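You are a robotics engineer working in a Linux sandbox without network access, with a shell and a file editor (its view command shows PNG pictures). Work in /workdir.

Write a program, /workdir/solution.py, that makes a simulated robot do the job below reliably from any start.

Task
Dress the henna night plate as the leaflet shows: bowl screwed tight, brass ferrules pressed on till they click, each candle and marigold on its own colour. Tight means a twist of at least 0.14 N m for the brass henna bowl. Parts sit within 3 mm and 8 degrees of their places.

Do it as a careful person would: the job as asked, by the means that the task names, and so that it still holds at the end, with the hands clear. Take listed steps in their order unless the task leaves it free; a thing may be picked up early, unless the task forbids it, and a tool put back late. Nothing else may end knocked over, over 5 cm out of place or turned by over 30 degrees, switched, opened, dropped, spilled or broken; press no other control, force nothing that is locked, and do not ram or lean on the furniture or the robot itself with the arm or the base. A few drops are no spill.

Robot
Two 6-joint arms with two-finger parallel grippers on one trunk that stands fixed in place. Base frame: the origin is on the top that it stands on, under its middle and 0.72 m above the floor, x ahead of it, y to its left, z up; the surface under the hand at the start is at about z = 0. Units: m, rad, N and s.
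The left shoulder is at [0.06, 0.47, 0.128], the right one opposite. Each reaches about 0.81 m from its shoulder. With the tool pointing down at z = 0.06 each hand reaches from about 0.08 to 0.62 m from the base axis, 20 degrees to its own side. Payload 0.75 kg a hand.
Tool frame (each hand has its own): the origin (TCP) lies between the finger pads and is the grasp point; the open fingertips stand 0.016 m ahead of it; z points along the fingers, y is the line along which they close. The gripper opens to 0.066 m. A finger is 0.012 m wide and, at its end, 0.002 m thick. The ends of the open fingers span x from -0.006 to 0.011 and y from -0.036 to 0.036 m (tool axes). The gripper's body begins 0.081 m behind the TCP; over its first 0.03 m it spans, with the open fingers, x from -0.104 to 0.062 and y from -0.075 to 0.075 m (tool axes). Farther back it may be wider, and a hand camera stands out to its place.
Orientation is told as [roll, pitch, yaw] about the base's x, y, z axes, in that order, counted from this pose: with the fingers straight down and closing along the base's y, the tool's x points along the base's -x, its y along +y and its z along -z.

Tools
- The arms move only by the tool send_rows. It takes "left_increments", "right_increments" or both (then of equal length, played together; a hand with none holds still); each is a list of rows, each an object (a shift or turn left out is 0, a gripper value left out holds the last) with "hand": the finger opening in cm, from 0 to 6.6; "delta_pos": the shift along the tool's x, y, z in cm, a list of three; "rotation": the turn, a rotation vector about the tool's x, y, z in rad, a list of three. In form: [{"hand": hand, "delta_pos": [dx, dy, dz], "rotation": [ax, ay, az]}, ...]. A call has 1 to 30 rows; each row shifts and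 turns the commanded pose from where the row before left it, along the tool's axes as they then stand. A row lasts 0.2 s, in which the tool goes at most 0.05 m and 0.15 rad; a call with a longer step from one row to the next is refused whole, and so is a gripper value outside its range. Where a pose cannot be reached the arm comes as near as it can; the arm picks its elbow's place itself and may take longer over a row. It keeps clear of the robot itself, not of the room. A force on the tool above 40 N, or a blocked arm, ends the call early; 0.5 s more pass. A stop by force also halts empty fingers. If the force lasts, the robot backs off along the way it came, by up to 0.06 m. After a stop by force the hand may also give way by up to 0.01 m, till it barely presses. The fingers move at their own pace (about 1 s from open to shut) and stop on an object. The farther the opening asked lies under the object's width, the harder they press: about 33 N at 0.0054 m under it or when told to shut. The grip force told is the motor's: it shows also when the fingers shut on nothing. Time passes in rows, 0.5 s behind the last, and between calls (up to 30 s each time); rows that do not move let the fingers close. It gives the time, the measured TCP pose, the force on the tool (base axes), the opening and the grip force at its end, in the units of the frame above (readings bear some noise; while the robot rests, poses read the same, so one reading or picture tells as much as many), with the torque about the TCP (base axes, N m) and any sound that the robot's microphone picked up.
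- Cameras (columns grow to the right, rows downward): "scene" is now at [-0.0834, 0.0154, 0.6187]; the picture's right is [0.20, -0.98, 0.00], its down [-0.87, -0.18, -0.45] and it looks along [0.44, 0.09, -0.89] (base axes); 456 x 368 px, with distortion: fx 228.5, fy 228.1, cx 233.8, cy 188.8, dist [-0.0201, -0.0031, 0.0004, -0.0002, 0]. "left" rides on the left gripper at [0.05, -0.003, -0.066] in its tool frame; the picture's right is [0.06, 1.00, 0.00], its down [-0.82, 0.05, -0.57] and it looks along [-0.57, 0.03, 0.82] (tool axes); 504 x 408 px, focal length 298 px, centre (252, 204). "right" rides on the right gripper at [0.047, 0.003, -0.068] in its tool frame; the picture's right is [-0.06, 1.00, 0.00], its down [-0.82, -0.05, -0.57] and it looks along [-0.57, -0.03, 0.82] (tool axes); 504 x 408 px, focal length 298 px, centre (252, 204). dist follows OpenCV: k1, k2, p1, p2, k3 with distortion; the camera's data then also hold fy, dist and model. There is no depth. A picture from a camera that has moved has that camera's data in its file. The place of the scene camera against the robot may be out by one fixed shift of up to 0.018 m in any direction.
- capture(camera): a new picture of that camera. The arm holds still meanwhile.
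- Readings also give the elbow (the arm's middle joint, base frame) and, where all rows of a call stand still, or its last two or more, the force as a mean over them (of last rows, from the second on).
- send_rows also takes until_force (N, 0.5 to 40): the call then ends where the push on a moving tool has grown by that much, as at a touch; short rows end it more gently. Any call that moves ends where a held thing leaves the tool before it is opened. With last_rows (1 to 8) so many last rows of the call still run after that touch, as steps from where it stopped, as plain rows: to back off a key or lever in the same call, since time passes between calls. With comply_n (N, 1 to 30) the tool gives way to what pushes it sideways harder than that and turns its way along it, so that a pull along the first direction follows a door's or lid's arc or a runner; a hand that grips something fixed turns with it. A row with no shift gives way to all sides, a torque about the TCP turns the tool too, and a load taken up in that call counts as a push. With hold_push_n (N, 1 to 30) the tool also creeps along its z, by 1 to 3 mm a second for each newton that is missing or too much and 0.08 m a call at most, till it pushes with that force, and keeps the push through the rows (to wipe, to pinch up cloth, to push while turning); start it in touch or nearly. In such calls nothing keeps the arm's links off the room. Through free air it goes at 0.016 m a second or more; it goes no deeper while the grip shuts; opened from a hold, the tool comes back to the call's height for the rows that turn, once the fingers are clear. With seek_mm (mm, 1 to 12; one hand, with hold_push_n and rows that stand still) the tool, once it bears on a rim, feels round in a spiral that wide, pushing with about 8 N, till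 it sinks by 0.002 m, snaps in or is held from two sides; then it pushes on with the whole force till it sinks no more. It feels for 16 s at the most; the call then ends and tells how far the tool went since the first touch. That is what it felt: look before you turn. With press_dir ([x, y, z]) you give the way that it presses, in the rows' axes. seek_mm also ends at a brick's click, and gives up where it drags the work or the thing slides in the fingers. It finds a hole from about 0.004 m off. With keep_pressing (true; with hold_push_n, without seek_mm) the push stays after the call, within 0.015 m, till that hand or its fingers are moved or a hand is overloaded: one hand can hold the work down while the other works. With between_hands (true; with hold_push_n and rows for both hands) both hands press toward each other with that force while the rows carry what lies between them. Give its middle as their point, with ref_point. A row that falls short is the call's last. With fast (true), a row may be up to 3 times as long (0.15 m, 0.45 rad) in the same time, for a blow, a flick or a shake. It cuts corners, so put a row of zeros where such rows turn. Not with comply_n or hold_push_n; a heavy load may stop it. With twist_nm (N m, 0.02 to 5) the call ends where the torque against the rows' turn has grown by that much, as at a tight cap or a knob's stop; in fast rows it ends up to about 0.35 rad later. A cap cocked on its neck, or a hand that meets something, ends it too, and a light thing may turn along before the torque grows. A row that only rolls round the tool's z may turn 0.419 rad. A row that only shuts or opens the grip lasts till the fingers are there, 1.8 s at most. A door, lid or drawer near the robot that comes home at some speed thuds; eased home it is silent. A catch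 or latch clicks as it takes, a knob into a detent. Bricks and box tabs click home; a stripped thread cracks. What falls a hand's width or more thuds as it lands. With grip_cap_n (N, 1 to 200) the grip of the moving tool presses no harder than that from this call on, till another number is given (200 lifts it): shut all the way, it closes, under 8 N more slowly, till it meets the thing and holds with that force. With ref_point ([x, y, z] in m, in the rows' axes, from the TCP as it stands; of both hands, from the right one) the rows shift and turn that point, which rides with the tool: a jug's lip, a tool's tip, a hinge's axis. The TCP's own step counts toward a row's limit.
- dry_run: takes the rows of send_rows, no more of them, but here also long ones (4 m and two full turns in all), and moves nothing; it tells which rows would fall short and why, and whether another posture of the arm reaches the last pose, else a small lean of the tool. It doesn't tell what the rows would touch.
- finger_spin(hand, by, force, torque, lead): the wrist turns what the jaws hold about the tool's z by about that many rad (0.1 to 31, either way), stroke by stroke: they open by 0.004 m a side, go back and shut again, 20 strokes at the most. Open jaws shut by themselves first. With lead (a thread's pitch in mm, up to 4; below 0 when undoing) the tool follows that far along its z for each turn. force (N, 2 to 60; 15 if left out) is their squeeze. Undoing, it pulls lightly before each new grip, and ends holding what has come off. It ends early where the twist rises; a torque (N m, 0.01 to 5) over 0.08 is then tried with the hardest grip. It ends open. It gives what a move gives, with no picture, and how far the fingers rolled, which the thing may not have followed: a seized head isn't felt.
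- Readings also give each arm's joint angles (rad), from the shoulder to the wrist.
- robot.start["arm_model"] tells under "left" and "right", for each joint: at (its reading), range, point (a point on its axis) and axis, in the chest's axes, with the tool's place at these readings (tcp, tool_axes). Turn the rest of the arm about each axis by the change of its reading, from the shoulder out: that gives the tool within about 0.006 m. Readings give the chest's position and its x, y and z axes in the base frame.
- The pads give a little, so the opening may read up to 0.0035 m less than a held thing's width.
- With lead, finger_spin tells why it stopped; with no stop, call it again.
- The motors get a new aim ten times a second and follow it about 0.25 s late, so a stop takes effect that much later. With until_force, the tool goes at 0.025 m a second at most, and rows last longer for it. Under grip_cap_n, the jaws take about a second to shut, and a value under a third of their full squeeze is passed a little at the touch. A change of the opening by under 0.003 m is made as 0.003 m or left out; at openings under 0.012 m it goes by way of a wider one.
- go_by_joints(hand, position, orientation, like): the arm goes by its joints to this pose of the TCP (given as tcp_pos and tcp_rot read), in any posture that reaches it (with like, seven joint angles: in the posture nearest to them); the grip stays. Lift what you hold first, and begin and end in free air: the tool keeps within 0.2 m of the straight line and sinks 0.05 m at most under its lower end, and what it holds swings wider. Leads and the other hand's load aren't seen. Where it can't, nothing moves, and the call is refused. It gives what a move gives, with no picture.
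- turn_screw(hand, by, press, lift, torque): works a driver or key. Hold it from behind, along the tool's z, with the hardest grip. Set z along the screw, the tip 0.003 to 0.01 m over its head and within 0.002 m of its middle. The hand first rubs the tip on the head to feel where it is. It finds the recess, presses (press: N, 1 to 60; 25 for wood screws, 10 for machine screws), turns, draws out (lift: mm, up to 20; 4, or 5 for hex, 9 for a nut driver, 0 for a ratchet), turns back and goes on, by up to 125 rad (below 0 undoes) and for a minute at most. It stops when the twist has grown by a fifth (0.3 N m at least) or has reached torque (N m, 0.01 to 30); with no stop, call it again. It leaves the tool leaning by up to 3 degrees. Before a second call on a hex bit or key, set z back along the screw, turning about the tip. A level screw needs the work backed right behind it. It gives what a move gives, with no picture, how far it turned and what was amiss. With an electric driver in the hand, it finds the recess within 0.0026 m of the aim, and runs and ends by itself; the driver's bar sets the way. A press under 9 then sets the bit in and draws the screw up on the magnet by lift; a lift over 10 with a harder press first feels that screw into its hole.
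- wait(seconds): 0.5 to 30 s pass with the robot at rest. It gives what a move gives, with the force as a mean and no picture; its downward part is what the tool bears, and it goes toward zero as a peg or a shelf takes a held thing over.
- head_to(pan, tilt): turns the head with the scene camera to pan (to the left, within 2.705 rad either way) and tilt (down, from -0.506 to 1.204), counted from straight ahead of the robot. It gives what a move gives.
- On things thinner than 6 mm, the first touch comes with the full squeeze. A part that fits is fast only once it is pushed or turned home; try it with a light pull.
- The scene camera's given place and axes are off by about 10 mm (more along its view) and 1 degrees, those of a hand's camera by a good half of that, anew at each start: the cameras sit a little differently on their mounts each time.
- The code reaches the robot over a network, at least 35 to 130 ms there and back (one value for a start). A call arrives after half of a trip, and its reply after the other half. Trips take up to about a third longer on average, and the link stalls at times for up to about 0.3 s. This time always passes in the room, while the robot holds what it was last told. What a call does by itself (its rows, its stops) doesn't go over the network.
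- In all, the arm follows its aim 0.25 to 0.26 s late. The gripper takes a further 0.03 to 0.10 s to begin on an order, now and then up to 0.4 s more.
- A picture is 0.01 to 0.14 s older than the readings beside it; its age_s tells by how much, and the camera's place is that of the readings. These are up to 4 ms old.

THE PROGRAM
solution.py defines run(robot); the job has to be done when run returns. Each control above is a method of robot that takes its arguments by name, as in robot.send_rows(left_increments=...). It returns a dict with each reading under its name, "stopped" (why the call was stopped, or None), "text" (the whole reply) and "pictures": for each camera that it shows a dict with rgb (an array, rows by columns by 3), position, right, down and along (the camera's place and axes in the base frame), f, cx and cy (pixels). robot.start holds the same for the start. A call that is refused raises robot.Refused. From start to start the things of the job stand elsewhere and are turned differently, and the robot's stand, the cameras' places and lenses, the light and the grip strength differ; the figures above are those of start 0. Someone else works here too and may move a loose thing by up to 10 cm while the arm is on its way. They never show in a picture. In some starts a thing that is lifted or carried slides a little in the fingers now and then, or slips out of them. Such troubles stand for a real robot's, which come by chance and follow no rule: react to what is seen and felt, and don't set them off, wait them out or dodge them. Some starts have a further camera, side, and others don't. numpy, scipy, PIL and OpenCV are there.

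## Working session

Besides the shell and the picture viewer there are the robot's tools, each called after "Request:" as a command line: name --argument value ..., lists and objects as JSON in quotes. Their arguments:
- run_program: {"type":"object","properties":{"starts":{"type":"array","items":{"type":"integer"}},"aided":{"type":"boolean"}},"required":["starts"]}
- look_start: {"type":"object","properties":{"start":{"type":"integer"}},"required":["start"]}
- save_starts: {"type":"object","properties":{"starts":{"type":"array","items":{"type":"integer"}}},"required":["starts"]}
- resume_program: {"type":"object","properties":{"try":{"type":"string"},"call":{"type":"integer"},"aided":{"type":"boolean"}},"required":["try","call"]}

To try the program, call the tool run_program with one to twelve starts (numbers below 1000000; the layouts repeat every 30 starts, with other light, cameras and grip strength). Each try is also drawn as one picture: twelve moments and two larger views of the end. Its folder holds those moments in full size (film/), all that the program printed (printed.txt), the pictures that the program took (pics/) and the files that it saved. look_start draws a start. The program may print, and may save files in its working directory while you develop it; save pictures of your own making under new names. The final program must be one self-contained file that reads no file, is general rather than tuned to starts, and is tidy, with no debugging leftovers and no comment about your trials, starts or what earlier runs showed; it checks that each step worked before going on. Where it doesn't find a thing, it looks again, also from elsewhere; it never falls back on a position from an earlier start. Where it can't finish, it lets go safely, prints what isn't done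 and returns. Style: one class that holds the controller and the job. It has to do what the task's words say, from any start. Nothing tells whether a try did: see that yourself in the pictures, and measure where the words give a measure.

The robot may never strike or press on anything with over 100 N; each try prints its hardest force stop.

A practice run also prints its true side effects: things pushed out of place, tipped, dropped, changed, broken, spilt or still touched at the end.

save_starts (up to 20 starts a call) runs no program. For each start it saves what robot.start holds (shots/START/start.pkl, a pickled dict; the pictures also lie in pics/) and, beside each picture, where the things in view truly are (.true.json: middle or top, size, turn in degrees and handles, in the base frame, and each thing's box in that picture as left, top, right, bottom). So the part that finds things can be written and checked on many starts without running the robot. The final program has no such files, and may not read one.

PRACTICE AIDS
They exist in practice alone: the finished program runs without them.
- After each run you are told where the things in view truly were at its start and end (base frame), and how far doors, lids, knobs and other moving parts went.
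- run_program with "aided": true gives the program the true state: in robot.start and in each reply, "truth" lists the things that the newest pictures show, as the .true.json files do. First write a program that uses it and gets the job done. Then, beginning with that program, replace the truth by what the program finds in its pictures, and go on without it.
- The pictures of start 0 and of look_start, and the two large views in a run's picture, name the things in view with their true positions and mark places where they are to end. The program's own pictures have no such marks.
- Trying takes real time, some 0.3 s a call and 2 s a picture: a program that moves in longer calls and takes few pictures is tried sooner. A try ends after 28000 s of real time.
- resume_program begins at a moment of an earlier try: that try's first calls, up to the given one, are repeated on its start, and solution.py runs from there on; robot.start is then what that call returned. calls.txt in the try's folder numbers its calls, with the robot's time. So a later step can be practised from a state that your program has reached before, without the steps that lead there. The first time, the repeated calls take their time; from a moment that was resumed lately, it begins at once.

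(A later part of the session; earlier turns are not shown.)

```bash
cd /workdir && cat dev/src/50_plan.py dev/src/60_handle.py
```

```text
    # ------------------------------------------------------------------ choosing grips

    @staticmethod
    def grasp(kind, pose, spin, angle, endwise=False):
        """The tool's pose for a grip on the part, `spin` round its axis and leaning by `angle` degrees against it."""
        axis = pose[:3, 2]
        upright = abs(axis[2]) > 0.995
        own = (np.eye(3) if axis[2] > 0 else DOWN) if upright else rz(np.arctan2(axis[1], axis[0])) @ ry(np.arccos(axis[2]))
        axes = own @ tool_axes(spin, np.radians(angle)) @ rz(endwise * np.pi / 2)
        return frame(pose[:3, 3] + SHAPES[kind].grip * axis - axes @ PINCH[kind], axes)

    def shallower(self, tool, span, floor):
        """The grip, drawn back a little if the fingertips would touch the floor."""
        fingers = self.fingers(span)
        lacking = floor + 0.0015 - (carry(tool, fingers[:, :3])[:, 2] - fingers[:, 3]).min()
        return shifted(tool, -np.clip(lacking / max(-tool[2, 2], 0.1), 0, 0.005) * tool[:3, 2])

    def backed_off(self, side, tool, way, distance):
        """Joint angles with the tool moved that far along `way`, or as far as the arm's reach allows."""
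        inward = unit((SHOULDER[side] - tool[:3, 3]) * [1, 1, 0])
        tries = (self.solve(side, shifted(tool, share * distance * way + pull * inward))
                 for share, pull in ((1, 0), (0.8, 0), (0.7, 0.004)))
        return next((q for q in tries if q is not None and q[2] > 0.47), None)

    def grasp_cost(self, room, side, tool, span):
        """How awkward a grip is; None if the hand can't get there and away again."""
        lean, cant = np.arccos(np.clip(-tool[2, 2], -1, 1)), abs(tool[2, 1])
        q = self.solve(side, tool) if lean < 1.1 and cant < 0.55 else None
        if q is None or abs(q[5]) > 2.8:
            return None
        back, above = self.backed_off(side, tool, -tool[:3, 2], 0.045), self.backed_off(side, tool, UP, 0.04)
        if back is None or above is None or max(np.abs(x - q).max() for x in (back, above)) > 0.6:
            return None
        gap, height = self.clearances(room, side, q, span)
        if gap < 0.001 or height < 0.001:
            return None
        gap = min(gap, *(self.clearances(room, side, x, span)[0] for x in (back, above)))
        if gap < 0.001:
            return None
        return (0.25 * lean**2 + 8 * max(lean - 0.96, 0) + 2 * cant + 6 * max(cant - 0.4, 0) + 0.6 * max(1 - gap / 0.015, 0) ** 2
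                + 1.5 * max(0.85 - q[2], 0) + max(0.55 - q[4], 0) + 0.01 * q[5] ** 2 + 0.03 * q[3] ** 2)

    def blindness(self, side, q):
        """How badly the camera would show the plate's dots below the fingers, from 0 to 1."""
        seen = carry(inverse(self.tool(side, q) @ self.arm[side].mount) @ self.plate, DOTS)
        u, v = (seen[:, :2] / np.maximum(seen[:, 2:], 1e-3)).T
        return max(1 - ((np.abs(u) < 0.8) & (v > -0.64) & (v < -0.1)).sum() / 32, 0)

    def fitting_cost(self, room, side, tool, span):
        """Like `grasp_cost`, for fitting a part: that takes a bent arm and, if it may be, the plate in sight."""
        cost = self.grasp_cost(room, side, tool, span)
        q = None if cost is None else self.solve(side, shifted(tool, 0.02 * UP))
        return None if q is None else cost + 3 * self.blindness(side, q) ** 2 + 3 * max(1.0 - q[2], 0)

    def holds(self, rooms, kind, pose, purpose="relay"):
        """The grips that can take, relay or fit the part at this pose: the cheapest for each (side, angle, endwise).

        To take a part out of a tight corner, the fingers may open less and reach less deep.
        """
        angles, cost_of = (FITTING[kind], self.fitting_cost) if purpose == "fit" else (ANGLES, self.grasp_cost)
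        lying, found = abs(pose[2, 2]) < 0.995, {}
        grips = [(angle, False) for angle in angles] + ([(-90, True), (90, True)] if lying and kind == "ferrule" else [])
        spins = (np.add.outer([0, np.pi], [0, -0.18, 0.18, -0.36, 0.36, -0.54, 0.54]).ravel() if lying
                 else np.arange(24) * np.pi / 12)
        sides = [side for side in SIDES if np.linalg.norm((pose[:3, 3] - SHOULDER[side])[:2]) < 0.78]
        spans = enumerate(SPANS[kind] if purpose == "take" else SPANS[kind][:1])
        for (tight, span), side, (angle, endwise), spin in product(spans, sides, grips, spins):
            hold, tool = (side, angle, endwise), self.grasp(kind, pose, spin, angle, endwise)
            span, extra, best = span + 0.008 * endwise, 0.5 * tight + 0.3 * endwise, found[hold].cost if hold in found else np.inf
            if extra + 2 * abs(tool[2, 1]) < best and tool[2, 2] < -0.4:
                tool = self.shallower(tool, span, self.lowest(kind, pose)) if purpose == "take" else tool
                cost = cost_of(rooms[side], side, tool, span)
                if cost is not None and cost + extra < best:
                    found[hold] = SimpleNamespace(cost=cost + extra, side=side, tool=tool, span=span)
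        return found

    def free_spots(self, room, near, count=5):
        """Open places on the table for putting a part down, the handiest for both arms first."""
        points = TABLE[45:150:4, 45:230:4].reshape(-1, 3)
        gaps = self.gaps(room, np.c_[points + 0.012 * UP, np.zeros(len(points))])
        reach = np.array([np.linalg.norm((points - shoulder)[:, :2], axis=1) for shoulder in SHOULDER.values()])
        score = (np.minimum(gaps, 0.07) - 0.2 * np.maximum(reach.max(0) - 0.58, 0) - 0.4 * np.maximum(reach.min(0) - 0.48, 0)
                 - 0.03 * np.linalg.norm(points - near, axis=1) - np.maximum(0.15 - np.linalg.norm(points, axis=1), 0))
        score[(gaps < 0.035) | (np.linalg.norm(points - self.plate[:3, 3], axis=1) < PLATE_RADIUS)] = -np.inf
        spots = []
        while len(spots) < count and score.max() > -np.inf:
            spots.append(points[score.argmax()])
            score[np.linalg.norm(points - spots[-1], axis=1) < 0.09] = -np.inf
        return spots

    def plan(self, part, places):
        """The first move of the cheapest way to get a part to one of the places, by way of the table if need be.

        Returns the grip, and either the place or a stop on the table.
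        """
        kind = part.kind
        rooms = {side: self.room(side, part, alone=True) for side in SIDES}
        start, onward = self.holds(rooms, kind, part.pose, "take"), {}

        def offer(hold, cost, place=None, stop=None):
            if cost < (onward[hold].cost if hold in onward else np.inf):
                onward[hold] = SimpleNamespace(cost=cost, place=place, stop=stop)

        def cheapest(grips):
            return min(((grips[hold].cost + onward[hold].cost, hold) for hold in grips if hold in onward), default=(np.inf, None))

        for place in places:
            for hold, grip in self.holds(rooms, kind, self.seat(place, BOTTOM[kind] + 0.003), "fit").items():
                offer(hold, grip.cost + FITTING[kind][hold[1]], place=place)
        spots, stops = self.free_spots(rooms["left"], part.pose[:3, 3]), []
        for tilt, headings, good in ((0, 1, 1.5), (LYING[kind], 8, 3.0)):
            if cheapest(start)[0] < good:
                break
            poses = [self.resting(kind, at, np.radians(tilt), h * np.pi / 4) for at in spots for h in range(headings)]
            stops += [(pose, 2.0 if kind == "marigold" and not tilt else 1.0, self.holds(rooms, kind, pose)) for pose in poses]
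            for pose, risk, grips in stops * 3:
                rest = cheapest(grips)[0]
                for hold, grip in grips.items():
                    offer(hold, grip.cost + risk + rest, stop=pose)
        hold = cheapest(start)[1]
        if hold is None:
            raise Trouble(f"no grip gets the {kind} to its place")
        self.say("plan", kind, part.colour, hold, round(cheapest(start)[0], 2), None if onward[hold].stop is None else (onward[hold].stop[:3, 3], onward[hold].stop[:3, 2]))
        return start[hold], onward[hold].place, onward[hold].stop

    # ------------------------------------------------------------------ picking up and putting down

    def refit(self, view, part, pose, prior):
        """The better of a near and a wide search for the part's edges about this pose."""
        return max((self.fit_part([view], part, pose, prior, reaches) for reaches in ((3, 2, 1.5), (14, 8, 4, 2, 1.5))),
                   key=lambda found: found[1])

    def see_standing(self, view, part, shift=0.003, lean=0.04):
        """Correct the pose of a part that has stayed about where it was; raises Trouble if it isn't there."""
        old, middle = part.pose, self.middle(part.kind, part.pose)
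        pose, quality = self.refit(view, part, old, lambda p: np.r_[(self.middle(part.kind, p) - middle) / shift,
                                                                   (p[:3, 2] - old[:3, 2]) / lean])
        area, right = self.match(view, part, pose)
        self.say("standing", part.kind, np.round(1000 * (self.middle(part.kind, pose) - middle), 1), pose[:3, 2], "q %.2f col %.2f low %.4f" % (quality, right / (area + 1), self.lowest(part.kind, pose)))
        if quality < HELD[part.kind]:
            raise Trouble(f"the {part.kind} isn't where it was")
        part.pose = pose

    def see_held(self, side, slack=1, insist=True):
        """Measure how the part sits in the fingers; returns the picture. The pads leave it free only in their plane.

        Where the picture doesn't show it well, the part is taken to sit as before, unless the caller insists.
        """
        part, view = self.arm[side].held, self.look(side)
        old, point = part.in_hand, SHAPES[part.kind].grip * UP
        pinched = carry(old, point)

        def prior(pose):
            new = inverse(view.tool) @ pose
            return np.r_[(carry(new, point) - pinched) / [0.003, 0.0003 * slack, 0.003],
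                         (new[:3, 2] - old[:3, 2]) / [0.12, 0.01 * slack, 0.12]]

        def worth(found):
            flaw = np.clip(self.blemish(view, found[0]) / 100 - 0.12, 0, 0.2) if part.kind == "candle" else 0
            return found[1] - flaw - 0.004 * np.sum(prior(found[0]) ** 2)

        fits = [self.fit_part([view], part, view.tool @ old, prior, (3, 2, 1.5))]
        for swing, slide in SLIPS:
            start = frame(pinched + slide * old[:3, 2], ry(swing)) @ frame(-pinched) @ old
            fits.append(self.fit_part([view], part, view.tool @ start, prior, (9, 4, 2, 1.5)))
        pose, quality = max(fits, key=worth)
        self.say("held", part.kind, np.round(1000 * carry(inverse(view.tool) @ pose, point), 1), np.round((inverse(view.tool) @ pose)[:3, 2], 3), "q %.2f" % quality, "op", view.opening)
        if view.opening < WIDTH[part.kind] or (insist and quality < HELD[part.kind]):
            raise Trouble(f"the {part.kind} isn't properly in the hand")
        part.in_hand = old if quality < HELD[part.kind] else inverse(view.tool) @ pose
        part.pose = view.tool @ part.in_hand
        return view

    def back_off(self, side, way, distance):
        q = self.backed_off(side, self.tool(side), way, distance)
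        if q is None:
            raise NoWay("the arm can't back off")
        self.slide(side, self.tool(side, q), 0.012)

    def pick(self, part, grip):
        """Grip a part as planned and lift it."""
        side, kind, tool = grip.side, part.kind, grip.tool
        in_hand, part.span = inverse(tool) @ part.pose, grip.span
        self.park(OTHER[side])
        self.open(side, part.span)
        self.travel(side, self.backed_off(side, tool, -tool[:3, 2], 0.045))
        self.see_standing(self.look(side), part)
        tool = self.tool_for(in_hand, part.pose, tool)
        self.slide(side, tool, 0.012)
        self.settle(side, tool, tries=2)
        self.state(side, "at")
        opening = self.grip(side, 0.0, SQUEEZE[kind])
        self.state(side, "shut")
        if not WIDTH[kind] < opening < part.span - 0.004:
            raise Trouble(f"the fingers missed the {kind}")
        part.in_hand = inverse(self.tool(side)) @ part.pose
        part.in_hand[1, 3] -= carry(part.in_hand, SHAPES[kind].grip * UP)[1]
        self.arm[side].held = part
        self.back_off(side, UP, 0.04 if kind == "candle" else 0.02)
        self.see_held(side, 4)

    @staticmethod
    def tool_for(in_hand, pose, like):
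        """The tool's pose, turned as little as may be from `like`, that gives a held part this foot and axis."""
        axes = like[:3, :3]
        for _ in range(3):
            axes = turn(np.cross(axes @ in_hand[:3, 2], pose[:3, 2])) @ axes
        return frame(pose[:3, 3] - axes @ in_hand[:3, 3], axes)

    def bring_over(self, side, pose, height, cost_of):
        """Carry the held part to that height over a pose, with the hand turned the handiest way."""
        part, room = self.arm[side].held, self.room(side, alone=True)
        tools = [pose @ frame(0, rz(spin)) @ inverse(part.in_hand) for spin in np.arange(72) * np.pi / 36]
        costs = [cost_of(room, side, tool, part.span) for tool in tools]
        goals = [(cost, self.backed_off(side, tool, UP, height)) for cost, tool in zip(costs, tools) if cost is not None]
        goals = [(cost + 0.02 * np.abs(q - self.joints(side)).sum(), q) for cost, q in goals if q is not None]
        if not goals:
            raise NoWay(f"the {part.kind} can't be put there in this grip")
        self.travel(side, min(goals, key=lambda goal: goal[0])[1])

    def lower(self, side, pose, pace=0.01, **options):
        """Move the held part straight to a pose; returns the tool's goal."""
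        tool = self.tool_for(self.arm[side].held.in_hand, pose, self.tool(side))
        self.slide(side, tool, pace, **options)
        return tool

    def let_go(self, side):
        """Open the fingers and draw them back."""
        part = self.arm[side].held
        part.pose = self.tool(side) @ part.in_hand
        self.open(side, part.span)
        self.arm[side].held = None
        self.back_off(side, -self.tool(side)[:3, 2], 0.045)

    def set_down(self, side, pose):
        """Put the held part on the table."""
        part = self.arm[side].held
        for _ in range(3):
            axis = part.in_hand[:3, 2]
            self.bring_over(side, pose, 0.025, self.grasp_cost)
            self.see_held(side, insist=False)
            if np.linalg.norm(part.in_hand[:3, 2] - axis) < 0.06:
                break
        self.lower(side, shifted(pose, 0.005 * UP))
        self.state(side, "near")
        self.lower(side, shifted(pose, -0.003 * UP), 0.004, touching=True)
        self.state(side, "down")
        self.let_go(side)
```

```bash
cd /workdir && cat dev/src/70_fit.py dev/src/80_job.py
```

```text
    # ------------------------------------------------------------------ fitting a part

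    def seat(self, place, height=0.0):
        return self.plate @ frame(place.at + height * UP)

    def off_seat(self, pose, place):
        """Where a part's foot is against its place, in the plate's axes."""
        return carry(inverse(self.plate), pose[:3, 3]) - place.at

    def sits_in(self, pose, place):
        """Whether a part at this pose is upright and down in the place."""
        off = self.off_seat(pose, place)
        return np.hypot(*off[:2]) < 0.005 and off[2] < BOTTOM[place.kind] + 0.004 and pose[2, 2] > 0.985

    def track_plate(self, view):
        """Take the plate's pose from a picture; what is fitted goes along. Returns how far it has moved, None if not seen."""
        plate = self.see_plate(view)
        if plate is None:
            self.say("no plate", getattr(view, "dots", None))
            return None
        moved = np.linalg.norm(carry(plate, FLOWERS) - carry(self.plate, FLOWERS), axis=1).max()
        self.say("plate", np.round(1000 * (plate[:3, 3] - self.plate[:3, 3]), 1), "moved %.1f" % (1000 * moved), view.dots)
        for part in self.parts:
            if part.place is not None:
                part.pose = plate @ inverse(self.plate) @ part.pose
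        self.plate = plate
        return moved

    def find_plate(self, side):
        """Look for the plate from higher up."""
        for distance in (0.28, 0.36):
            for q in self.viewpoints(side, self.plate[:3, 3], distance)[:6:2]:
                if any(self.track_plate(view) is not None for view in self.visit(side, [q])):
                    return
        raise Trouble("the plate is nowhere to be seen")

    def hover(self, side, place):
        """Carry the held part over its place, and make sure that the plate is still there."""
        part, sighted = self.arm[side].held, False
        for _ in range(5):
            axis, bottom = part.in_hand[:3, 2], BOTTOM[part.kind]
            self.bring_over(side, self.seat(place, bottom + 0.003), ENTRY[part.kind] - bottom + 0.015, self.fitting_cost)
            moved = self.track_plate(self.see_held(side))
            if moved is None and not sighted:
                self.find_plate(side)
                sighted = True
            elif (moved or 0) < 0.008 and np.linalg.norm(part.in_hand[:3, 2] - axis) < 0.1:
                return
        raise Trouble(f"the {part.kind} doesn't come to rest over its place")

    def sink(self, side, place, height):
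        """Lower the held part to that height in short steps; False if something holds it up on the way."""
        in_hand = self.arm[side].held.in_hand
        now = self.off_seat(self.tool(side) @ in_hand, place)[2]
        for aim in np.linspace(now, height, int((now - height) / 0.0035) + 2)[1:] if now > height + 0.001 else ():
            self.nudge(side, shifted(self.tool(side), (aim - now) * UP), touching=True)
            now = self.off_seat(self.tool(side) @ in_hand, place)[2]
            self.rel(side, place, "z%.1f" % (1000 * aim))
            if now - aim > 0.0028:
                return False
        return True

    def seek(self, side, width):
        """Let the held part feel its way from the rim into its place."""
        self.call("send_rows", **{side + "_increments": [{}] * 3}, hold_push_n=6, seek_mm=width,
                  press_dir=(-self.tool(side)[2, :3]).tolist())
        self.arm[side].command = self.joints(side)

    def insert(self, side, place):
        """Lower the held part into or onto its place. Where it bears on the rim, it feels round or starts again."""
        part, kind = self.arm[side].held, place.kind
        self.hover(side, place)
        for width in SEEKS[kind]:
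            for height, within, tries in ((0.007, 0.001, 2), (0.0025, 0.0005, 5)):
                goal = self.tool_for(part.in_hand, self.seat(place, ENTRY[kind] + height), self.tool(side))
                self.settle(side, goal, within, tries)
                self.rel(side, place, "over")
                if height > 0.005:
                    self.track_plate(self.see_held(side))
            if not self.sink(side, place, ENTRY[kind] - 0.005) and width:
                self.seek(side, width)
                self.rel(side, place, "seek")
            if self.off_seat(self.tool(side) @ part.in_hand, place)[2] < ENTRY[kind] - 0.002:
                self.sink(side, place, BOTTOM[kind] - 0.0005)
            if part.clicked:
                return
            self.track_plate(self.see_held(side, insist=False))
            self.rel(side, place, "sunk")
            off = self.off_seat(part.pose, place)
            if off[2] < (ENTRY[kind] + BOTTOM[kind]) / 2 and np.hypot(*off[:2]) < (0.005 if kind == "marigold" else 0.007):
                return
            self.nudge(side, shifted(self.tool(side), (ENTRY[kind] + 0.007 - off[2]) * UP))
        raise Trouble(f"the {kind} doesn't go into its place")

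    def come_over(self, side, place, point, height, opening):
        """Bring an empty hand, this one if it reaches, upright over a place, with its `point` at that height. Returns which."""
        for side in (side, OTHER[side]):
            room, options = self.room(side, alone=True), []
            for spin in np.arange(24) * np.pi / 12:
                q = self.solve(side, self.seat(place, height) @ frame(0, rz(spin)) @ inverse(point))
                if q is not None and q[2] > 0.6 and self.clearances(room, side, q, opening)[0] > 0.005:
                    options.append((self.blindness(side, q) + 0.05 * np.abs(q - self.joints(side)).sum(), q))
            if options:
                self.park(OTHER[side])
                self.travel(side, min(options, key=lambda option: option[0])[1])
                return side
        raise NoWay(f"no hand gets over the {place.kind}")

    def bear_down(self, side, force, until=lambda: False):
        """Push straight down on what the tool stands on, harder by steps, till the force reads that much or `until` holds.

        Each joint is commanded ahead by what it gives under the push, so that the tool doesn't skid.
        """
        q, command, height = self.joints(side), self.arm[side].command.copy(), self.tool(side)[2, 3]
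        command[1:3] = (q - SAG * self.weight_torques(side, q))[1:3]
        command[1] += STICK[1] + STICK_PER_LOAD[1] * self.weight_torques(side, q)[1]
        for push in np.arange(5, 1.6 * force + 6, 3.5):
            stopped = self.jump(side, command + push * self.give(side, q))
            self.state(side, "bear %.0f" % push)
            if self.tool(side)[2, 3] < height - 0.009:
                raise Trouble("nothing bears the hand's push")
            if stopped or self.reply[side + "_force"][2] > force or until():
                break

    def twist(self, side):
        """The torque with which the tool turns clockwise, as the motor tells it."""
        return -np.dot(self.call("wait", seconds=0.5)[side + "_moment"], self.tool(side)[:3, 2])

    def grip_bowl(self, side, bowl):
        """Wind the open hand back, centre it on the bowl, grip, and press the plate onto the table."""
        self.open(side, OPEN)
        self.roll(side, -STROKE - HANDED[side] * self.joints(side)[5], 0.4)
        view = self.look(side)
        self.track_plate(view)
        self.see_standing(view, bowl)
        off = self.off_seat(bowl.pose, PLACES[0])
        self.say("bowl", np.round(1000 * off, 1), "yaw %.1f" % np.degrees(np.arctan2(self.plate[1, 0], self.plate[0, 0])))
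        if np.hypot(*off[:2]) > 0.004 or off[2] > 0.008:
            raise Trouble("the bowl isn't on its stud")
        self.settle(side, self.tool_for(BOWL_IN_HAND, self.seat(PLACES[0]), self.tool(side)), 0.0006)
        self.state(side, "centred")
        if self.grip(side, 0.0) < WIDTH["bowl"]:
            raise Trouble("the fingers missed the bowl")
        self.bear_down(side, 11)

    def screw(self, side, bowl):
        """Screw the bowl down stroke by stroke, and tighten it in small steps where the twist rises.

        It is also tight where the fingers slip on it at a firm twist in two grips running.
        """
        side, slipped = self.come_over(side, bowl.place, BOWL_IN_HAND, 0.045, OPEN), False
        self.open(side, OPEN)
        self.see_standing(self.look(side), bowl)
        self.slide(side, self.tool_for(BOWL_IN_HAND, frame(bowl.pose[:3, 3]), self.tool(side)), 0.012)
        for _ in range(10):
            self.grip_bowl(side, bowl)
            stopped = self.roll(side, STROKE - HANDED[side] * self.joints(side)[5], 0.08, twist_nm=0.12)
            self.state(side, "stroke")
            if not stopped:
                continue
            self.bear_down(side, 14)
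            twists = [self.twist(side)]
            while twists[-1] < TIGHT and len(twists) < 14:
                self.roll(side, 0.015, 0.08)
                twists.append(self.twist(side))
            self.say("twists", np.round(twists, 2))
            firm = np.median(twists[-7:]) > FIRM
            if twists[-1] >= TIGHT or (firm and slipped):
                self.open(side, OPEN)
                self.back_off(side, UP, 0.04)
                return
            slipped = firm
        raise Trouble("the bowl doesn't come tight")

    def rock(self, side, radius):
        """Lead the command once round a level circle, keeping up its push."""
        command = self.arm[side].command
        ring = [self.unchain(side, shifted(self.chain(side, command)[0], radius * way)) for way in circle(12)]
        self.send(side, [q for q in ring if q is not None] + [command])
        self.state(side, "rock")

    def press(self, side, part):
        """Press a ferrule with the shut fingertips in its mouth till it clicks. Pushed askew it jams; rocking frees it."""
        place = part.place
        side = self.come_over(side, place, FINGERTIPS, 0.055, 0.0)
        if not self.seated(self.look(side), part):
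            raise Trouble("the ferrule isn't on its stud")
        creep = 0.0008 * unit((self.seat(place)[:3, 3] - SHOULDER[side]) * [1, 1, 0])

        def tips_at(height):
            return self.tool_for(FINGERTIPS, shifted(self.seat(place, height), -creep), self.tool(side))

        self.grip(side, 0.0)
        self.settle(side, tips_at(0.04))
        for height in (0.031, 0.026, 0.023):
            self.nudge(side, tips_at(height), touching=True)
            self.state(side, "tips")
            if self.off_seat(self.tool(side) @ FINGERTIPS, place)[2] > height + 0.006:
                part.mouth -= 0.8
                raise Trouble("the fingertips don't go into the ferrule")
        for force, radius in ((23, 0.002), (28, 0.003), (32, 0.004), (35, 0.003)):
            if not part.clicked:
                self.bear_down(side, force, lambda: part.clicked)
            if not part.clicked and not self.reply["stopped"]:
                self.rock(side, radius)
        self.nudge(side, tips_at(0.04), touching=True)
        self.back_off(side, UP, 0.02)
        if not part.clicked:
            self.open(side, OPEN)
            if part.misses < 3 or not self.seated(self.look(side), part):
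                raise Trouble("the ferrule doesn't click")

    def seated(self, view, part):
        """Whether the picture shows the part upright and down in its place."""
        self.track_plate(view)
        part.pose = self.seat(part.place, BOTTOM[part.kind])
        with suppress(Trouble):
            self.see_standing(view, part)
            self.say("seated", part.kind, np.round(1000 * (self.off_seat(part.pose, part.place) - BOTTOM[part.kind] * UP), 1), np.round(np.degrees(part.pose[:2, 2]), 1))
            return self.sits_in(part.pose, part.place)
        return False

    def secure(self, side, part, place):
        """Make fast a part that stands in its place."""
        part.place, part.pose = place, self.seat(place, BOTTOM[part.kind])
        self.checkpoint("secure " + part.kind)
        if part.kind == "bowl":
            self.screw(side, part)
        elif part.kind == "ferrule" and not part.clicked:
            self.press(side, part)
        part.pose = self.seat(place, BOTTOM[part.kind])
        self.checkpoint("fitted " + part.kind)

    def fit_in(self, side, place):
        """Fit the held part in its place."""
        part = self.arm[side].held
        try:
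            self.insert(side, place)
        except Trouble:
            if not part.clicked:
                raise
        part.place = place
        self.let_go(side)
        if part.kind in MOUTH_HEIGHT and not self.seated(self.look(side), part):
            raise Trouble(f"the {part.kind} doesn't sit in its place")
        self.secure(side, part, place)

    # ------------------------------------------------------------------ the job

    def put_away(self, side):
        """Put the held part on a free spot of the table, standing if the grip allows it."""
        part = self.arm[side].held
        spots = self.free_spots(self.room(side, alone=True), self.tool(side)[:3, 3] * [1, 1, 0], 8)
        held_at = np.arccos(np.clip((self.tool(side) @ part.in_hand)[2, 2], -1, 1))
        for tilt, headings in ((0, 1), (np.radians(LYING[part.kind]), 8), (held_at, 8)):
            for pose in (self.resting(part.kind, at, tilt, h * np.pi / 4) for at in spots for h in range(headings)):
                with suppress(NoWay):
                    return self.set_down(side, pose)
        raise NoWay(f"the {part.kind} can't be put down")

    def clear_hand(self, side):
        """Leave the hand empty and off the table."""
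        part, opening = self.arm[side].held, self.reply[side + "_opening"]
        if part is not None and self.grip(side, 0.0, SQUEEZE[part.kind]) < 0.004:
            part.pose, part.mouth = self.resting(part.kind, self.tool(side)[:3, 3] * [1, 1, 0]), 0.0
            self.arm[side].held = None
        elif part is not None:
            with suppress(NoWay):
                self.back_off(side, UP, 0.03)
            self.put_away(side)
        elif self.reply[side + "_grasp_force"] > 2 and opening > 0.004:
            self.open(side, min(opening + 0.016, OPEN))
        if self.tool(side)[2, 3] < 0.1:
            self.back_off(side, -self.tool(side)[:3, 2], 0.045)

    def recover(self):
        """After a mishap, clear both hands."""
        for side in SIDES:
            for _ in range(3):
                with suppress(Trouble):
                    self.clear_hand(side)
                    break

    def loose_on_plate(self):
        return [part for part in self.parts if part.place is None and part.pose is not None
                and np.linalg.norm((self.middle(part.kind, part.pose) - self.plate[:3, 3])[:2]) < PLATE_RADIUS]

    def open_places(self):
        return [place for place in PLACES if not any(part.place is place for part in self.parts)]

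    def next_part(self):
        """A part that lies in the way on the plate, or else one of those that the leaflet wants next."""
        due = [part for part in self.parts if part.place is None and part.kind == self.open_places()[0].kind]
        return min(self.loose_on_plate() + due, key=lambda part: (
            part.misses // 2, part.pose is None, not any(part is x for x in self.loose_on_plate()), part is not self.last))

    def advance(self, part):
        """Move a part: to its place, to a better grip, or off the plate."""
        self.locate(part)
        places = [place for place in self.open_places() if (place.kind, place.colour) == (part.kind, part.colour)]
        for place in places:
            if self.sits_in(part.pose, place):
                return self.secure(self.nearer(part.pose[:3, 3]), part, place)
        strays = [self.middle(other.kind, other.pose) for other in self.loose_on_plate() if other is not part]
        places = [place for place in places if all(np.linalg.norm((self.seat(place)[:3, 3] - at)[:2]) > 0.045 for at in strays)]
        grip, place, stop = self.plan(part, places)
        self.pick(part, grip)
        if stop is not None:
            self.set_down(grip.side, stop)
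        elif part.kind != self.open_places()[0].kind:
            self.put_away(grip.side)
        else:
            self.fit_in(grip.side, place)

    def dress(self):
        """Fill the places in the leaflet's order, starting a part afresh after a mishap."""
        for _ in range(80):
            if not self.open_places():
                return
            part = self.last = self.next_part()
            try:
                self.advance(part)
            except Trouble as trouble:
                print("Trying again:", trouble)
                self.say("TROUBLE", trouble)
                part.place, part.misses = part.place if part.clicked else None, part.misses + 1
                self.checkpoint("trouble")
                if part.misses > PATIENCE:
                    raise
                self.recover()
        raise Trouble("the parts don't come to their places")

    def review(self):
        """Look the dressed plate over; marigolds and candles that aren't seen in their places count as loose again."""
        side = self.nearer(self.plate[:3, 3])
        self.park(OTHER[side])
        self.open(side, OPEN)
        doubtful = [part for part in self.parts if part.kind in MOUTH_HEIGHT]
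        for q in self.viewpoints(side, self.plate[:3, 3] + 0.03 * UP, 0.27)[:12:3]:
            for view in self.visit(side, [q]) if doubtful else ():
                doubtful = [part for part in doubtful if not self.seated(view, part)]
        for part in doubtful:
            self.say("doubtful", part.kind, part.colour)
            part.place = None

    def work(self):
        """Do the job, clear the hands, and tell what is left undone."""
        try:
            if not self.parts:
                self.get_ready()
                self.survey()
                self.checkpoint("surveyed")
            self.dress()
            self.review()
            self.dress()
        except Trouble as trouble:
            print("Giving up:", trouble)
        self.recover()
        for side in SIDES:
            with suppress(Trouble):
                self.park(side)
        undone = [f"a {place.colour} {place.kind} isn't fitted" for place in self.open_places()]
        undone += ["a ferrule hasn't clicked" for part in self.parts if part.kind == "ferrule" and part.place and not part.clicked]
        print("Not done: " + "; ".join(undone) + "." if undone else "The plate is dressed.")
```

```bash
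cd /workdir && cat dev/mk.sh dev/final.sh dev/tr.sh dev/off.py dev/sv.py; ls dev; ls runs | tail -20
```

```text
#!/bin/bash
# mk.sh experiment.py [checkpoint.pkl] : head + class + experiment
cd /workdir; cat dev/src/0*.py dev/src/1*.py dev/src/[2-8]*.py dev/dbg.py $1 2>/dev/null > solution.py
if [ -n "$2" ]; then python3 -c "import base64,zlib;print('RESUME=%r'%base64.b64encode(zlib.compress(open('$2','rb').read())))" >> solution.py; fi
python3 -c "import ast;ast.parse(open('solution.py').read())"
#!/bin/bash
# the tidy program: no debugging lines
cd /workdir; { cat dev/src/0*.py dev/src/1*.py dev/src/[2-8]*.py | grep -vE '^\s*self\.(say|state|rel|checkpoint)\('; printf '\n\ndef run(robot):\n    HennaPlate(robot).work()\n'; } > solution.py
python3 -c "import ast;ast.parse(open('solution.py').read())"; grep -n "self\.say\|self\.state\|self\.rel(\|self\.true\|checkpoint" solution.py; python3 -m pyflakes solution.py 2>/dev/null; wc -l solution.py
#!/bin/bash
# tr.sh run [lines before] [max]: context of troubles
grep -B${2:-6} -m${3:-20} "TROUBLE" /workdir/runs/$1/dbg.txt | grep -v CHECKPOINT | sed 's/array//g; s/  */ /g' | cut -c1-${4:-170}
# offline helper: load the class without a robot
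import glob,pickle,time,json,sys
exec(''.join(open(f).read() for f in sorted(glob.glob('/workdir/dev/src/[0-8]*.py'))))
np.set_printoptions(precision=4, suppress=True, linewidth=170)
def job(s):
    return HennaPlate(SimpleNamespace(start=pickle.load(open(f'/workdir/shots/{s}/start.pkl','rb'))))
def load(path):
    import re
    s=int(re.search(r'start(\d+)',path).group(1)); j=job(s%30); D=pickle.load(open(path+'/log.pkl','rb')); j.arm=D['arm']; j.plate=D['plate']
    def view(d):
        v=j.make_view(d['side'],dict(d['pic'],rgb=cv2.imdecode(d['png'],1)),d['q'],d['opening']); v.d=d; v.raw=cv2.imdecode(d['png'],1)[:,:,::-1].copy(); return v
    return j,D['views'],view
def sheet(ims,cols,out='/workdir/dev/a.png',scale=1):
    ims=[cv2.resize(i,None,fx=scale,fy=scale,interpolation=cv2.INTER_AREA if scale<1 else cv2.INTER_CUBIC) for i in ims]
    while len(ims)%cols: ims.append(ims[0]*0)
    cv2.imwrite(out,np.vstack([np.hstack(ims[i:i+cols]) for i in range(0,len(ims),cols)]))
def ortho(j,v,origin,a,b,ra,rb,cell,grid=0.01,gamma=0.6):
    """picture resampled on the plane origin+u*a+w*b ; u to the right, w up"""
    us=np.arange(ra[0],ra[1],cell); ws=np.arange(rb[1],rb[0],-cell)
    P=origin+us[None,:,None]*a+ws[:,None,None]*b
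    im=cv2.remap(v.raw,j.project(v,P).astype(np.float32),None,cv2.INTER_CUBIC); im=np.clip((im/255.)**gamma*255,0,255).astype(np.uint8); o=im.copy()
    if grid:
        for u in np.arange(np.ceil(ra[0]/grid),ra[1]/grid)*grid:
            x=int(round((u-ra[0])/cell)); cv2.line(o,(x,0),(x,len(ws)),(255,0,0) if abs(u)>1e-9 else (0,0,255),1); cv2.putText(im,'%d'%round(u*1000),(x+1,10),0,0.3,(0,0,0)); cv2.putText(o,'%d'%round(u*1000),(x+1,10),0,0.3,(0,0,0))
        for w in np.arange(np.ceil(rb[0]/grid),rb[1]/grid)*grid:
            y=int(round((rb[1]-w)/cell)); cv2.line(o,(0,y),(len(us),y),(255,0,0) if abs(w)>1e-9 else (0,0,255),1); cv2.putText(im,'%d'%round(w*1000),(0,y-1),0,0.3,(0,0,0)); cv2.putText(o,'%d'%round(w*1000),(0,y-1),0,0.3,(0,0,0))
    return cv2.addWeighted(im,0.7,o,0.3,0)
def overlay(j,v,part,pose,size=70,scale=2,edges=True):
    c=j.project(v,j.middle(part.kind,pose)); M=np.array([[scale,0,-scale*(c[0]-size)],[0,scale,-scale*(c[1]-size)]],float)
    im=cv2.warpAffine(v.raw,M,(2*size*scale,2*size*scale),flags=cv2.INTER_CUBIC)
    f=cv2.warpAffine(v.free.astype(np.uint8),M,im.shape[:2]); im[f==0,0]=120
    pts,n=j.outline(v,part.kind,pose)
    for p in j.project(v,carry(pose,pts)): cv2.circle(im,tuple(int(round(x)) for x in M@np.r_[p,1]),1,(255,255,0),-1)
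    if edges:
        pts,n,px,w=j.part_edges(v,part,pose,2)
        for p,ww in zip(px,w): cv2.circle(im,tuple(int(round(x)) for x in M@np.r_[p,1]),1,(0,0,255) if ww>0.5 else (255,0,255),-1)
    return im
def ck(path):
    import re
    s=int(re.search(r'start(\d+)',path).group(1)); j=job(s%30); j.__dict__.update(pickle.load(open('/workdir/runs/'+path+'.pkl','rb')))
    j.say=j.state=j.rel=lambda *a,**k:None
    for p in j.parts:
        if p.place is not None: p.place=[x for x in PLACES if x.kind==p.kind and np.allclose(x.at,p.place.at,atol=0.004)][0]
    return j
def topview(j,extra=(),out='/workdir/dev/a.png',S=900):
    im=np.full((int(0.85*S),int(1.3*S),3),255,np.uint8); P=lambda p:(int((0.68-p[1])*S),int((0.75-p[0])*S))
    room=j.room('left',alone=True)
    for x,y,r,w,t in room.rings: cv2.circle(im,P((x,y)),int((r+w)*S),(0,160,160),1)
    for pose,half in j.boxes.values():
        c=carry(pose,np.array([[a,b,c] for a in(-1,1) for b in(-1,1) for c in(-1,1)])*half); cv2.polylines(im,[cv2.convexHull(np.array([P(p) for p in c]))],True,(100,100,100))
    for b in room.balls: cv2.circle(im,P(b),int(b[3]*S),(0,0,200),1)
    for balls,col in extra:
        for b in balls: cv2.circle(im,P(b),int(b[3]*S),col,1)
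    cv2.imwrite(out,im)
# sv.py run n1 n2 ... : show logged views (with held / nearest part overlay)
exec(open('/workdir/dev/off.py').read())
j,V,view=load('/workdir/runs/'+sys.argv[1]); a=sys.argv[2:]; ims=[]
sc=float(a.pop(0)[1:]) if a and a[0][0]=='s' else 0.75
if len(a)==1 and '-' in a[0]: lo,hi=map(int,a[0].split('-')); a=[d['n'] for d in V if lo<=d['n']<=hi]
for n in a:
    k=[i for i,d in enumerate(V) if d['n']==int(n)][0]; d=V[k]; v=view(d); im=v.raw.copy()
    todo=[(kind,pose,(255,255,0)) for kind,c,pose in d.get('parts',[]) if not(d['held'] and d['held'][0]==kind and np.linalg.norm(pose[:3,3]-v.tool[:3,3])<0.3)]
    if d['held']: todo.append((d['held'][0],v.tool@d['held'][2],(0,255,0)))
    for kind,pose,col in todo:
        if (pose[:3,3]-v.pose[:3,3])@v.pose[:3,2]>0.04:
            try: pts=j.outline(v,kind,pose)[0]
            except Exception: continue
            for p in j.project(v,carry(pose,pts)).round().astype(int):
                if 0<=p[0]<504 and 0<=p[1]<408: im[p[1],p[0]]=col
    im=im[::-1,::-1].copy(); cv2.putText(im,f"{n} {d['side'][0]} {d['tag']}",(4,400),0,0.6,(0,0,255),2); ims.append(im)
sheet(ims,min(len(ims),int(1600/504/sc)),scale=sc)
R.pkl
a.png
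arm0.pkl
arm1.pkl
arm3.pkl
b.png
base.py
c1.py
c2.py
cal0.pkl
cal1.pkl
cal3.pkl
dbg.py
e1.py
e10.py
e2.py
e3.py
e4.py
e5.py
e6.py
e7.py
e8.py
e9.py
e_press.py
final.sh
full.py
k1.py
k2.py
kin.py
l1.py
m0.png
m1.png
m2.png
mar.pkl
mk.sh
mock.py
mont.py
off.py
p6
plot.py
pm.py
pnp.py
pnp6.pkl
s0_left.png
s0_right.png
s0_scene.png
seq
src
src_bak1
src_bak2
src_bak3
sv.py
t1.py
t10.py
t11.py
t12.py
t13.py
t14.py
t15.py
t16.py
t17.py
t18.py
t19.py
t2.py
t20.py
t21.py
t22.py
t23.py
t24.py
t25.py
t26.py
t27.py
t28.py
t29.py
t3.py
t4.py
t5.py
t6.py
t7.py
t8.py
t9.py
tr.sh
x.py
zv.py
029_start6
029_start7
029_start9
030_start10
030_start11
030_start12
030_start13
030_start14
030_start15
030_start16
030_start8
031_start15
032_start17
032_start18
032_start19
032_start20
032_start21
032_start22
032_start23
032_start24
```

```bash
cd /workdir && cat dev/dbg.py dev/full.py dev/t29.py; ls runs/032_start24; tail -30 runs/032_start24/dbg.txt | cut -c1-200
```

```text
import pickle, time, traceback
np.set_printoptions(precision=4, suppress=True, linewidth=200)
RESUME=None
class Dbg(HennaPlate):
    """development wrapper: logs pictures and calls"""
    def __init__(s,robot):
        s.views=[]; s.moves=[]; s.tag=''; s.out=open('dbg.txt','w'); s.ncall=0; s.truth=robot.start.get('truth'); s.things={}
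        s.clicks=0; s.last=None; s.patience=8
        if RESUME:
            import base64,zlib
            s.__dict__.update(pickle.loads(zlib.decompress(base64.b64decode(RESUME)))); s.robot=robot
            for p in s.parts:
                p.clicked=getattr(p,'clicked',p.kind=='ferrule' and p.place is not None); p.misses=getattr(p,'misses',0); p.mouth=getattr(p,'mouth',0.); p.span=getattr(p,'span',SPANS[p.kind][0])
                if p.place is not None: p.place=[x for x in PLACES if x.kind==p.kind and np.allclose(x.at,p.place.at,atol=0.004)][0]
        else: super().__init__(robot)
    def checkpoint(s,name=''):
        d={k:v for k,v in s.__dict__.items() if k not in('moves','views','out','robot','surveyed')}; d['reply']={k:v for k,v in s.reply.items() if k not in('pictures',)}
        pickle.dump(d,open('ck%d.pkl'%s.ncall,'wb')); s.say('CHECKPOINT',name)
    def say(s,*a): print('#%d t%.0f'%(s.ncall,s.reply['t']),*a,file=s.out,flush=True)
    def call(s,name,**k):
        s.ncall+=1; r=super().call(name,**k)
        extra=[l for l in r['text'].split('\n') if not l.startswith(('t:','left_','right_','chest','head','left joints','right joints','stops so far'))]
        if extra: s.say('TEXT',name,extra)
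        return r
    def look(s,side):
        s.ncall+=1; r=s.robot.capture(camera=side); p=r['pictures'][side]; s.truth=r.get('truth')
        a=s.arm[side]
        s.views.append(dict(n=s.ncall,tag=s.tag,side=side,pic={k:p[k] for k in('f','cx','cy')},png=cv2.imencode('.png',np.asarray(p['rgb']))[1],q=s.joints(side),opening=s.reply[side+'_opening'],truth=s.truth,other=s.joints(OTHER[side]),held=None if a.held is None else (a.held.kind,a.held.colour,a.held.in_hand.copy()),plate=s.plate,parts=[(x.kind,x.colour,x.pose.copy()) for x in s.parts if x.pose is not None]))
        v=s.make_view(side,p,s.joints(side),s.reply[side+'_opening']); v.n=s.ncall; return v
    def follow(s,side,path,touching=False,fine=False):
        q0=s.joints(side); c0=s.arm[side].command.copy()
        try: super().follow(side,path,touching,fine)
        finally: s.moves.append(dict(n=s.ncall,side=side,fine=fine,touching=touching,q0=q0,c0=c0,goal=path[-1],last=path[-2] if len(path)>1 else q0,c1=s.arm[side].command.copy(),q1=s.joints(side),held=s.arm[side].held and s.arm[side].held.kind,F=s.reply[side+'_force'],M=s.reply[side+'_moment']))
    def dump(s):
        for a in s.arm.values(): a.held=None
        pickle.dump(dict(views=s.views,arm=s.arm,plate=s.plate,moves=s.moves),open('log.pkl','wb'))
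    def state(s,side,tag=''):
        T=s.tool(side); r=s.reply; h=s.arm[side].held
        s.say(tag,side[0],np.round(1000*T[:3,3],1) if h is None else 'foot '+str(np.round(1000*(T@h.in_hand)[:3,3],1)),'roll %.2f'%s.joints(side)[5],'F',r[side+'_force'],'M',r[side+'_moment'],'op',r[side+'_opening'],r[side+'_grasp_force'],(r['stopped'] or '')[:40])
    def rel(j,s,place,tag=''):
        h=j.arm[s].held; p=inverse(j.plate)@j.tool(s)@h.in_hand; r=j.reply
        j.say(tag,'rel',np.round(1000*(p[:3,3]-place.at),1),np.round(np.degrees(p[:2,2]),1),'F',r[s+'_force'],(r['stopped'] or '')[:60])
    def true(s,name,near):
        c=[t for t in s.truth or [] if name in t['name']]
        if not c: return None
        t=min(c,key=lambda t:np.linalg.norm(np.array(t['centre'])-near[:3])); return t['centre'],t['yaw'],t['tilt']
def guarded(f):
    def run(robot):
        j=Dbg(robot)
        try: f(j)
        except Exception: j.say(traceback.format_exc()); print('EXC',traceback.format_exc()[-300:])
        finally: j.dump()
    return run
@guarded
def run(j):
    if RESUME: j.recover()
    j.work(); j.say('END')
# replay pick sequences; error of the in-hand estimate against the truth.  t29.py kinds [patch.py] [-v]
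exec(open('/workdir/dev/off.py').read())
import collections,multiprocessing as mp
cv2.setNumThreads(1)
kinds=sys.argv[1].split(',')
for a in sys.argv[2:]:
    if a.endswith('.py'): exec(open(a).read())
NAME={'bowl':'bowl','ferrule':'ferrule','marigold':'marigold','candle':'candle'}
def things(d,kind): return [t for t in d['truth'] if (t['name']=='candle' if kind=='candle' else kind in t['name'])]
def one(f):
    S=pickle.load(open(f,'rb')); j=job(0); j.arm=S['arm']; j.say=lambda *a:None; out=[]; run=f.split('/')[-1][:-4]
    def view(d):
        v=j.make_view(d['side'],dict(d['pic'],rgb=cv2.imdecode(d['png'],1)),d['q'],d['opening']); return v
    for s in S['seqs']:
        kind,col,_=s['held'][0]['held']
        if kind not in kinds: continue
        d=s['stand']; side=d['side']; j.plate=d['plate']; tool=j.tool(side,s['q']); j.arm[side].held=None
        pose=min((p for k,c,p in d['parts'] if k==kind),key=lambda p:np.linalg.norm(carry(p,SHAPES[kind].grip*UP)-tool[:3,3]))
        j.blocks=[np.array([0.415,pose[1,3],0])] if kind=='candle' and abs(pose[0,3]-0.415)<0.04 and pose[1,3]<-0.08 and pose[2,2]>0.99 else []
        part=SimpleNamespace(kind=kind,colour=col,pose=pose,place=None,in_hand=None,seen=None)
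        try: j.see_standing(view(d),part)
        except Trouble: continue
        part.in_hand=inverse(tool)@part.pose; part.in_hand[1,3]-=carry(part.in_hand,SHAPES[kind].grip*UP)[1]; j.arm[side].held=part
        for i,d in enumerate(s['held']):
            v=view(d); j.plate=d['plate']; j.look=lambda s:v; old=part.in_hand
            try: j.see_held(side,4 if i==0 else 1,insist=False)
            except Trouble: break
            pl=j.see_plate(v); pl=j.plate if pl is None else pl
            rel=inverse(pl)@part.pose; mid=carry(rel,SHAPES[kind].length/2*UP)
            tp=things(d,'plate'); tt=things(d,kind)
            if rel[2,2]<0.95 or not tp or not tt or np.linalg.norm(FLOWERS[:,:2]-mid[:2],axis=1).min()>0.02 and kind!='bowl' or np.hypot(*mid[:2])>0.12: continue
            m=carry(pl,mid); t=min(tt,key=lambda t:np.linalg.norm(t['centre']-m)+0)
            if np.linalg.norm(t['centre']-m)>0.03: continue
            ray=unit(m-v.pose[:3,3]); h=unit(ray*[1,1,0])
            e=(m-pl[:3,3])-(np.array(t['centre'])-np.r_[tp[0]['centre'][:2],0.004])
            out.append((run,d['n'],kind,col,d['sunk'],1000*e[2],1000*e@h,1000*e@np.cross(UP,h),np.degrees(np.arccos(min(rel[2,2],1))),t['tilt'],getattr(part,'info','')))
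    return out
with mp.Pool(2) as p: R=sum(p.map(one,sorted(glob.glob('/workdir/dev/seq/*.pkl')),1),[])
pickle.dump(R,open('/workdir/dev/R.pkl','wb'))
G=collections.defaultdict(list)
for r in R: G[r[2],r[3],r[4]].append(r)
for k in sorted(G):
    E=np.array([r[5:8]+(r[8]-r[9],) for r in G[k]])
    print(k,len(E),'median z,ray,side,tilt',np.median(E,0).round(1),'sd',E.std(0).round(2),'|z|>2: %.2f >3: %.2f  |ray|>2: %.2f  |tilt|>3: %.2f'%((abs(E[:,0])>2).mean(),(abs(E[:,0])>3).mean(),(abs(E[:,1])>2).mean(),(abs(E[:,3])>3).mean()))
if '-v' in sys.argv:
    for r in R:
        if abs(r[5])>2.5 or abs(r[6])>2.5 or abs(r[8]-r[9])>3.5: print(*[('%.1f'%x if isinstance(x,float) else x) for x in r])
calls.txt
ck105.pkl
ck185.pkl
ck238.pkl
ck258.pkl
ck324.pkl
ck339.pkl
ck394.pkl
ck410.pkl
ck415.pkl
ck420.pkl
ck424.pkl
ck429.pkl
ck433.pkl
ck438.pkl
ck442.pkl
ck447.pkl
ck76.pkl
dbg.txt
film
film.png
log.pkl
pics
printed.txt
solution.py
#415 t717 CHECKPOINT trouble
#420 t735 inspect ferrule brass [ 0.4032 -0.1563  0.0131] -> [ 0.4033 -0.1562  0.0134] [ 0.5092  0.8606 -0.0024] q 0.41 ([0.404, -0.152, 0.013], 60.0, 91)
#420 t735 openness [0.43 0.51] 1.89
#420 t735 TROUBLE no grip gets the ferrule to its place
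#420 t735 CHECKPOINT trouble
#424 t751 inspect ferrule brass [ 0.4033 -0.1562  0.0134] -> [ 0.4031 -0.156   0.0133] [ 0.5126  0.8586 -0.0024] q 0.44 ([0.404, -0.152, 0.013], 60.0, 91)
#424 t751 openness [0.51 0.42] 1.93
#424 t751 TROUBLE no grip gets the ferrule to its place
#424 t751 CHECKPOINT trouble
#429 t767 inspect ferrule brass [ 0.4031 -0.156   0.0133] -> [ 0.4032 -0.1564  0.013 ] [ 0.5124  0.8587 -0.0018] q 0.44 ([0.404, -0.152, 0.013], 60.0, 91)
#429 t767 openness [0.43 0.5 ] 1.94
#429 t767 TROUBLE no grip gets the ferrule to its place
#429 t767 CHECKPOINT trouble
#433 t783 inspect ferrule brass [ 0.4032 -0.1564  0.013 ] -> [ 0.403  -0.1563  0.0134] [ 0.5101  0.8601 -0.0029] q 0.46 ([0.404, -0.152, 0.013], 60.0, 91)
#433 t783 openness [0.51 0.42] 1.93
#433 t783 TROUBLE no grip gets the ferrule to its place
#433 t783 CHECKPOINT trouble
#438 t800 inspect ferrule brass [ 0.403  -0.1563  0.0134] -> [ 0.4032 -0.1564  0.0133] [ 0.5108  0.8597 -0.0021] q 0.44 ([0.404, -0.152, 0.013], 60.0, 91)
#438 t800 openness [0.42 0.5 ] 1.92
#438 t800 TROUBLE no grip gets the ferrule to its place
#438 t800 CHECKPOINT trouble
#442 t814 inspect ferrule brass [ 0.4032 -0.1564  0.0133] -> [ 0.4031 -0.1564  0.0131] [ 0.5134  0.8582 -0.0008] q 0.44 ([0.404, -0.152, 0.013], 60.0, 91)
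#442 t814 openness [0.5  0.43] 1.92
#442 t814 TROUBLE no grip gets the ferrule to its place
#442 t814 CHECKPOINT trouble
#447 t832 inspect ferrule brass [ 0.4031 -0.1564  0.0131] -> [ 0.4031 -0.1561  0.0133] [ 0.5139  0.8578 -0.0026] q 0.43 ([0.404, -0.152, 0.013], 60.0, 91)
#447 t832 openness [0.42 0.5 ] 1.92
#447 t832 TROUBLE no grip gets the ferrule to its place
#447 t832 CHECKPOINT trouble
#448 t843 END
```

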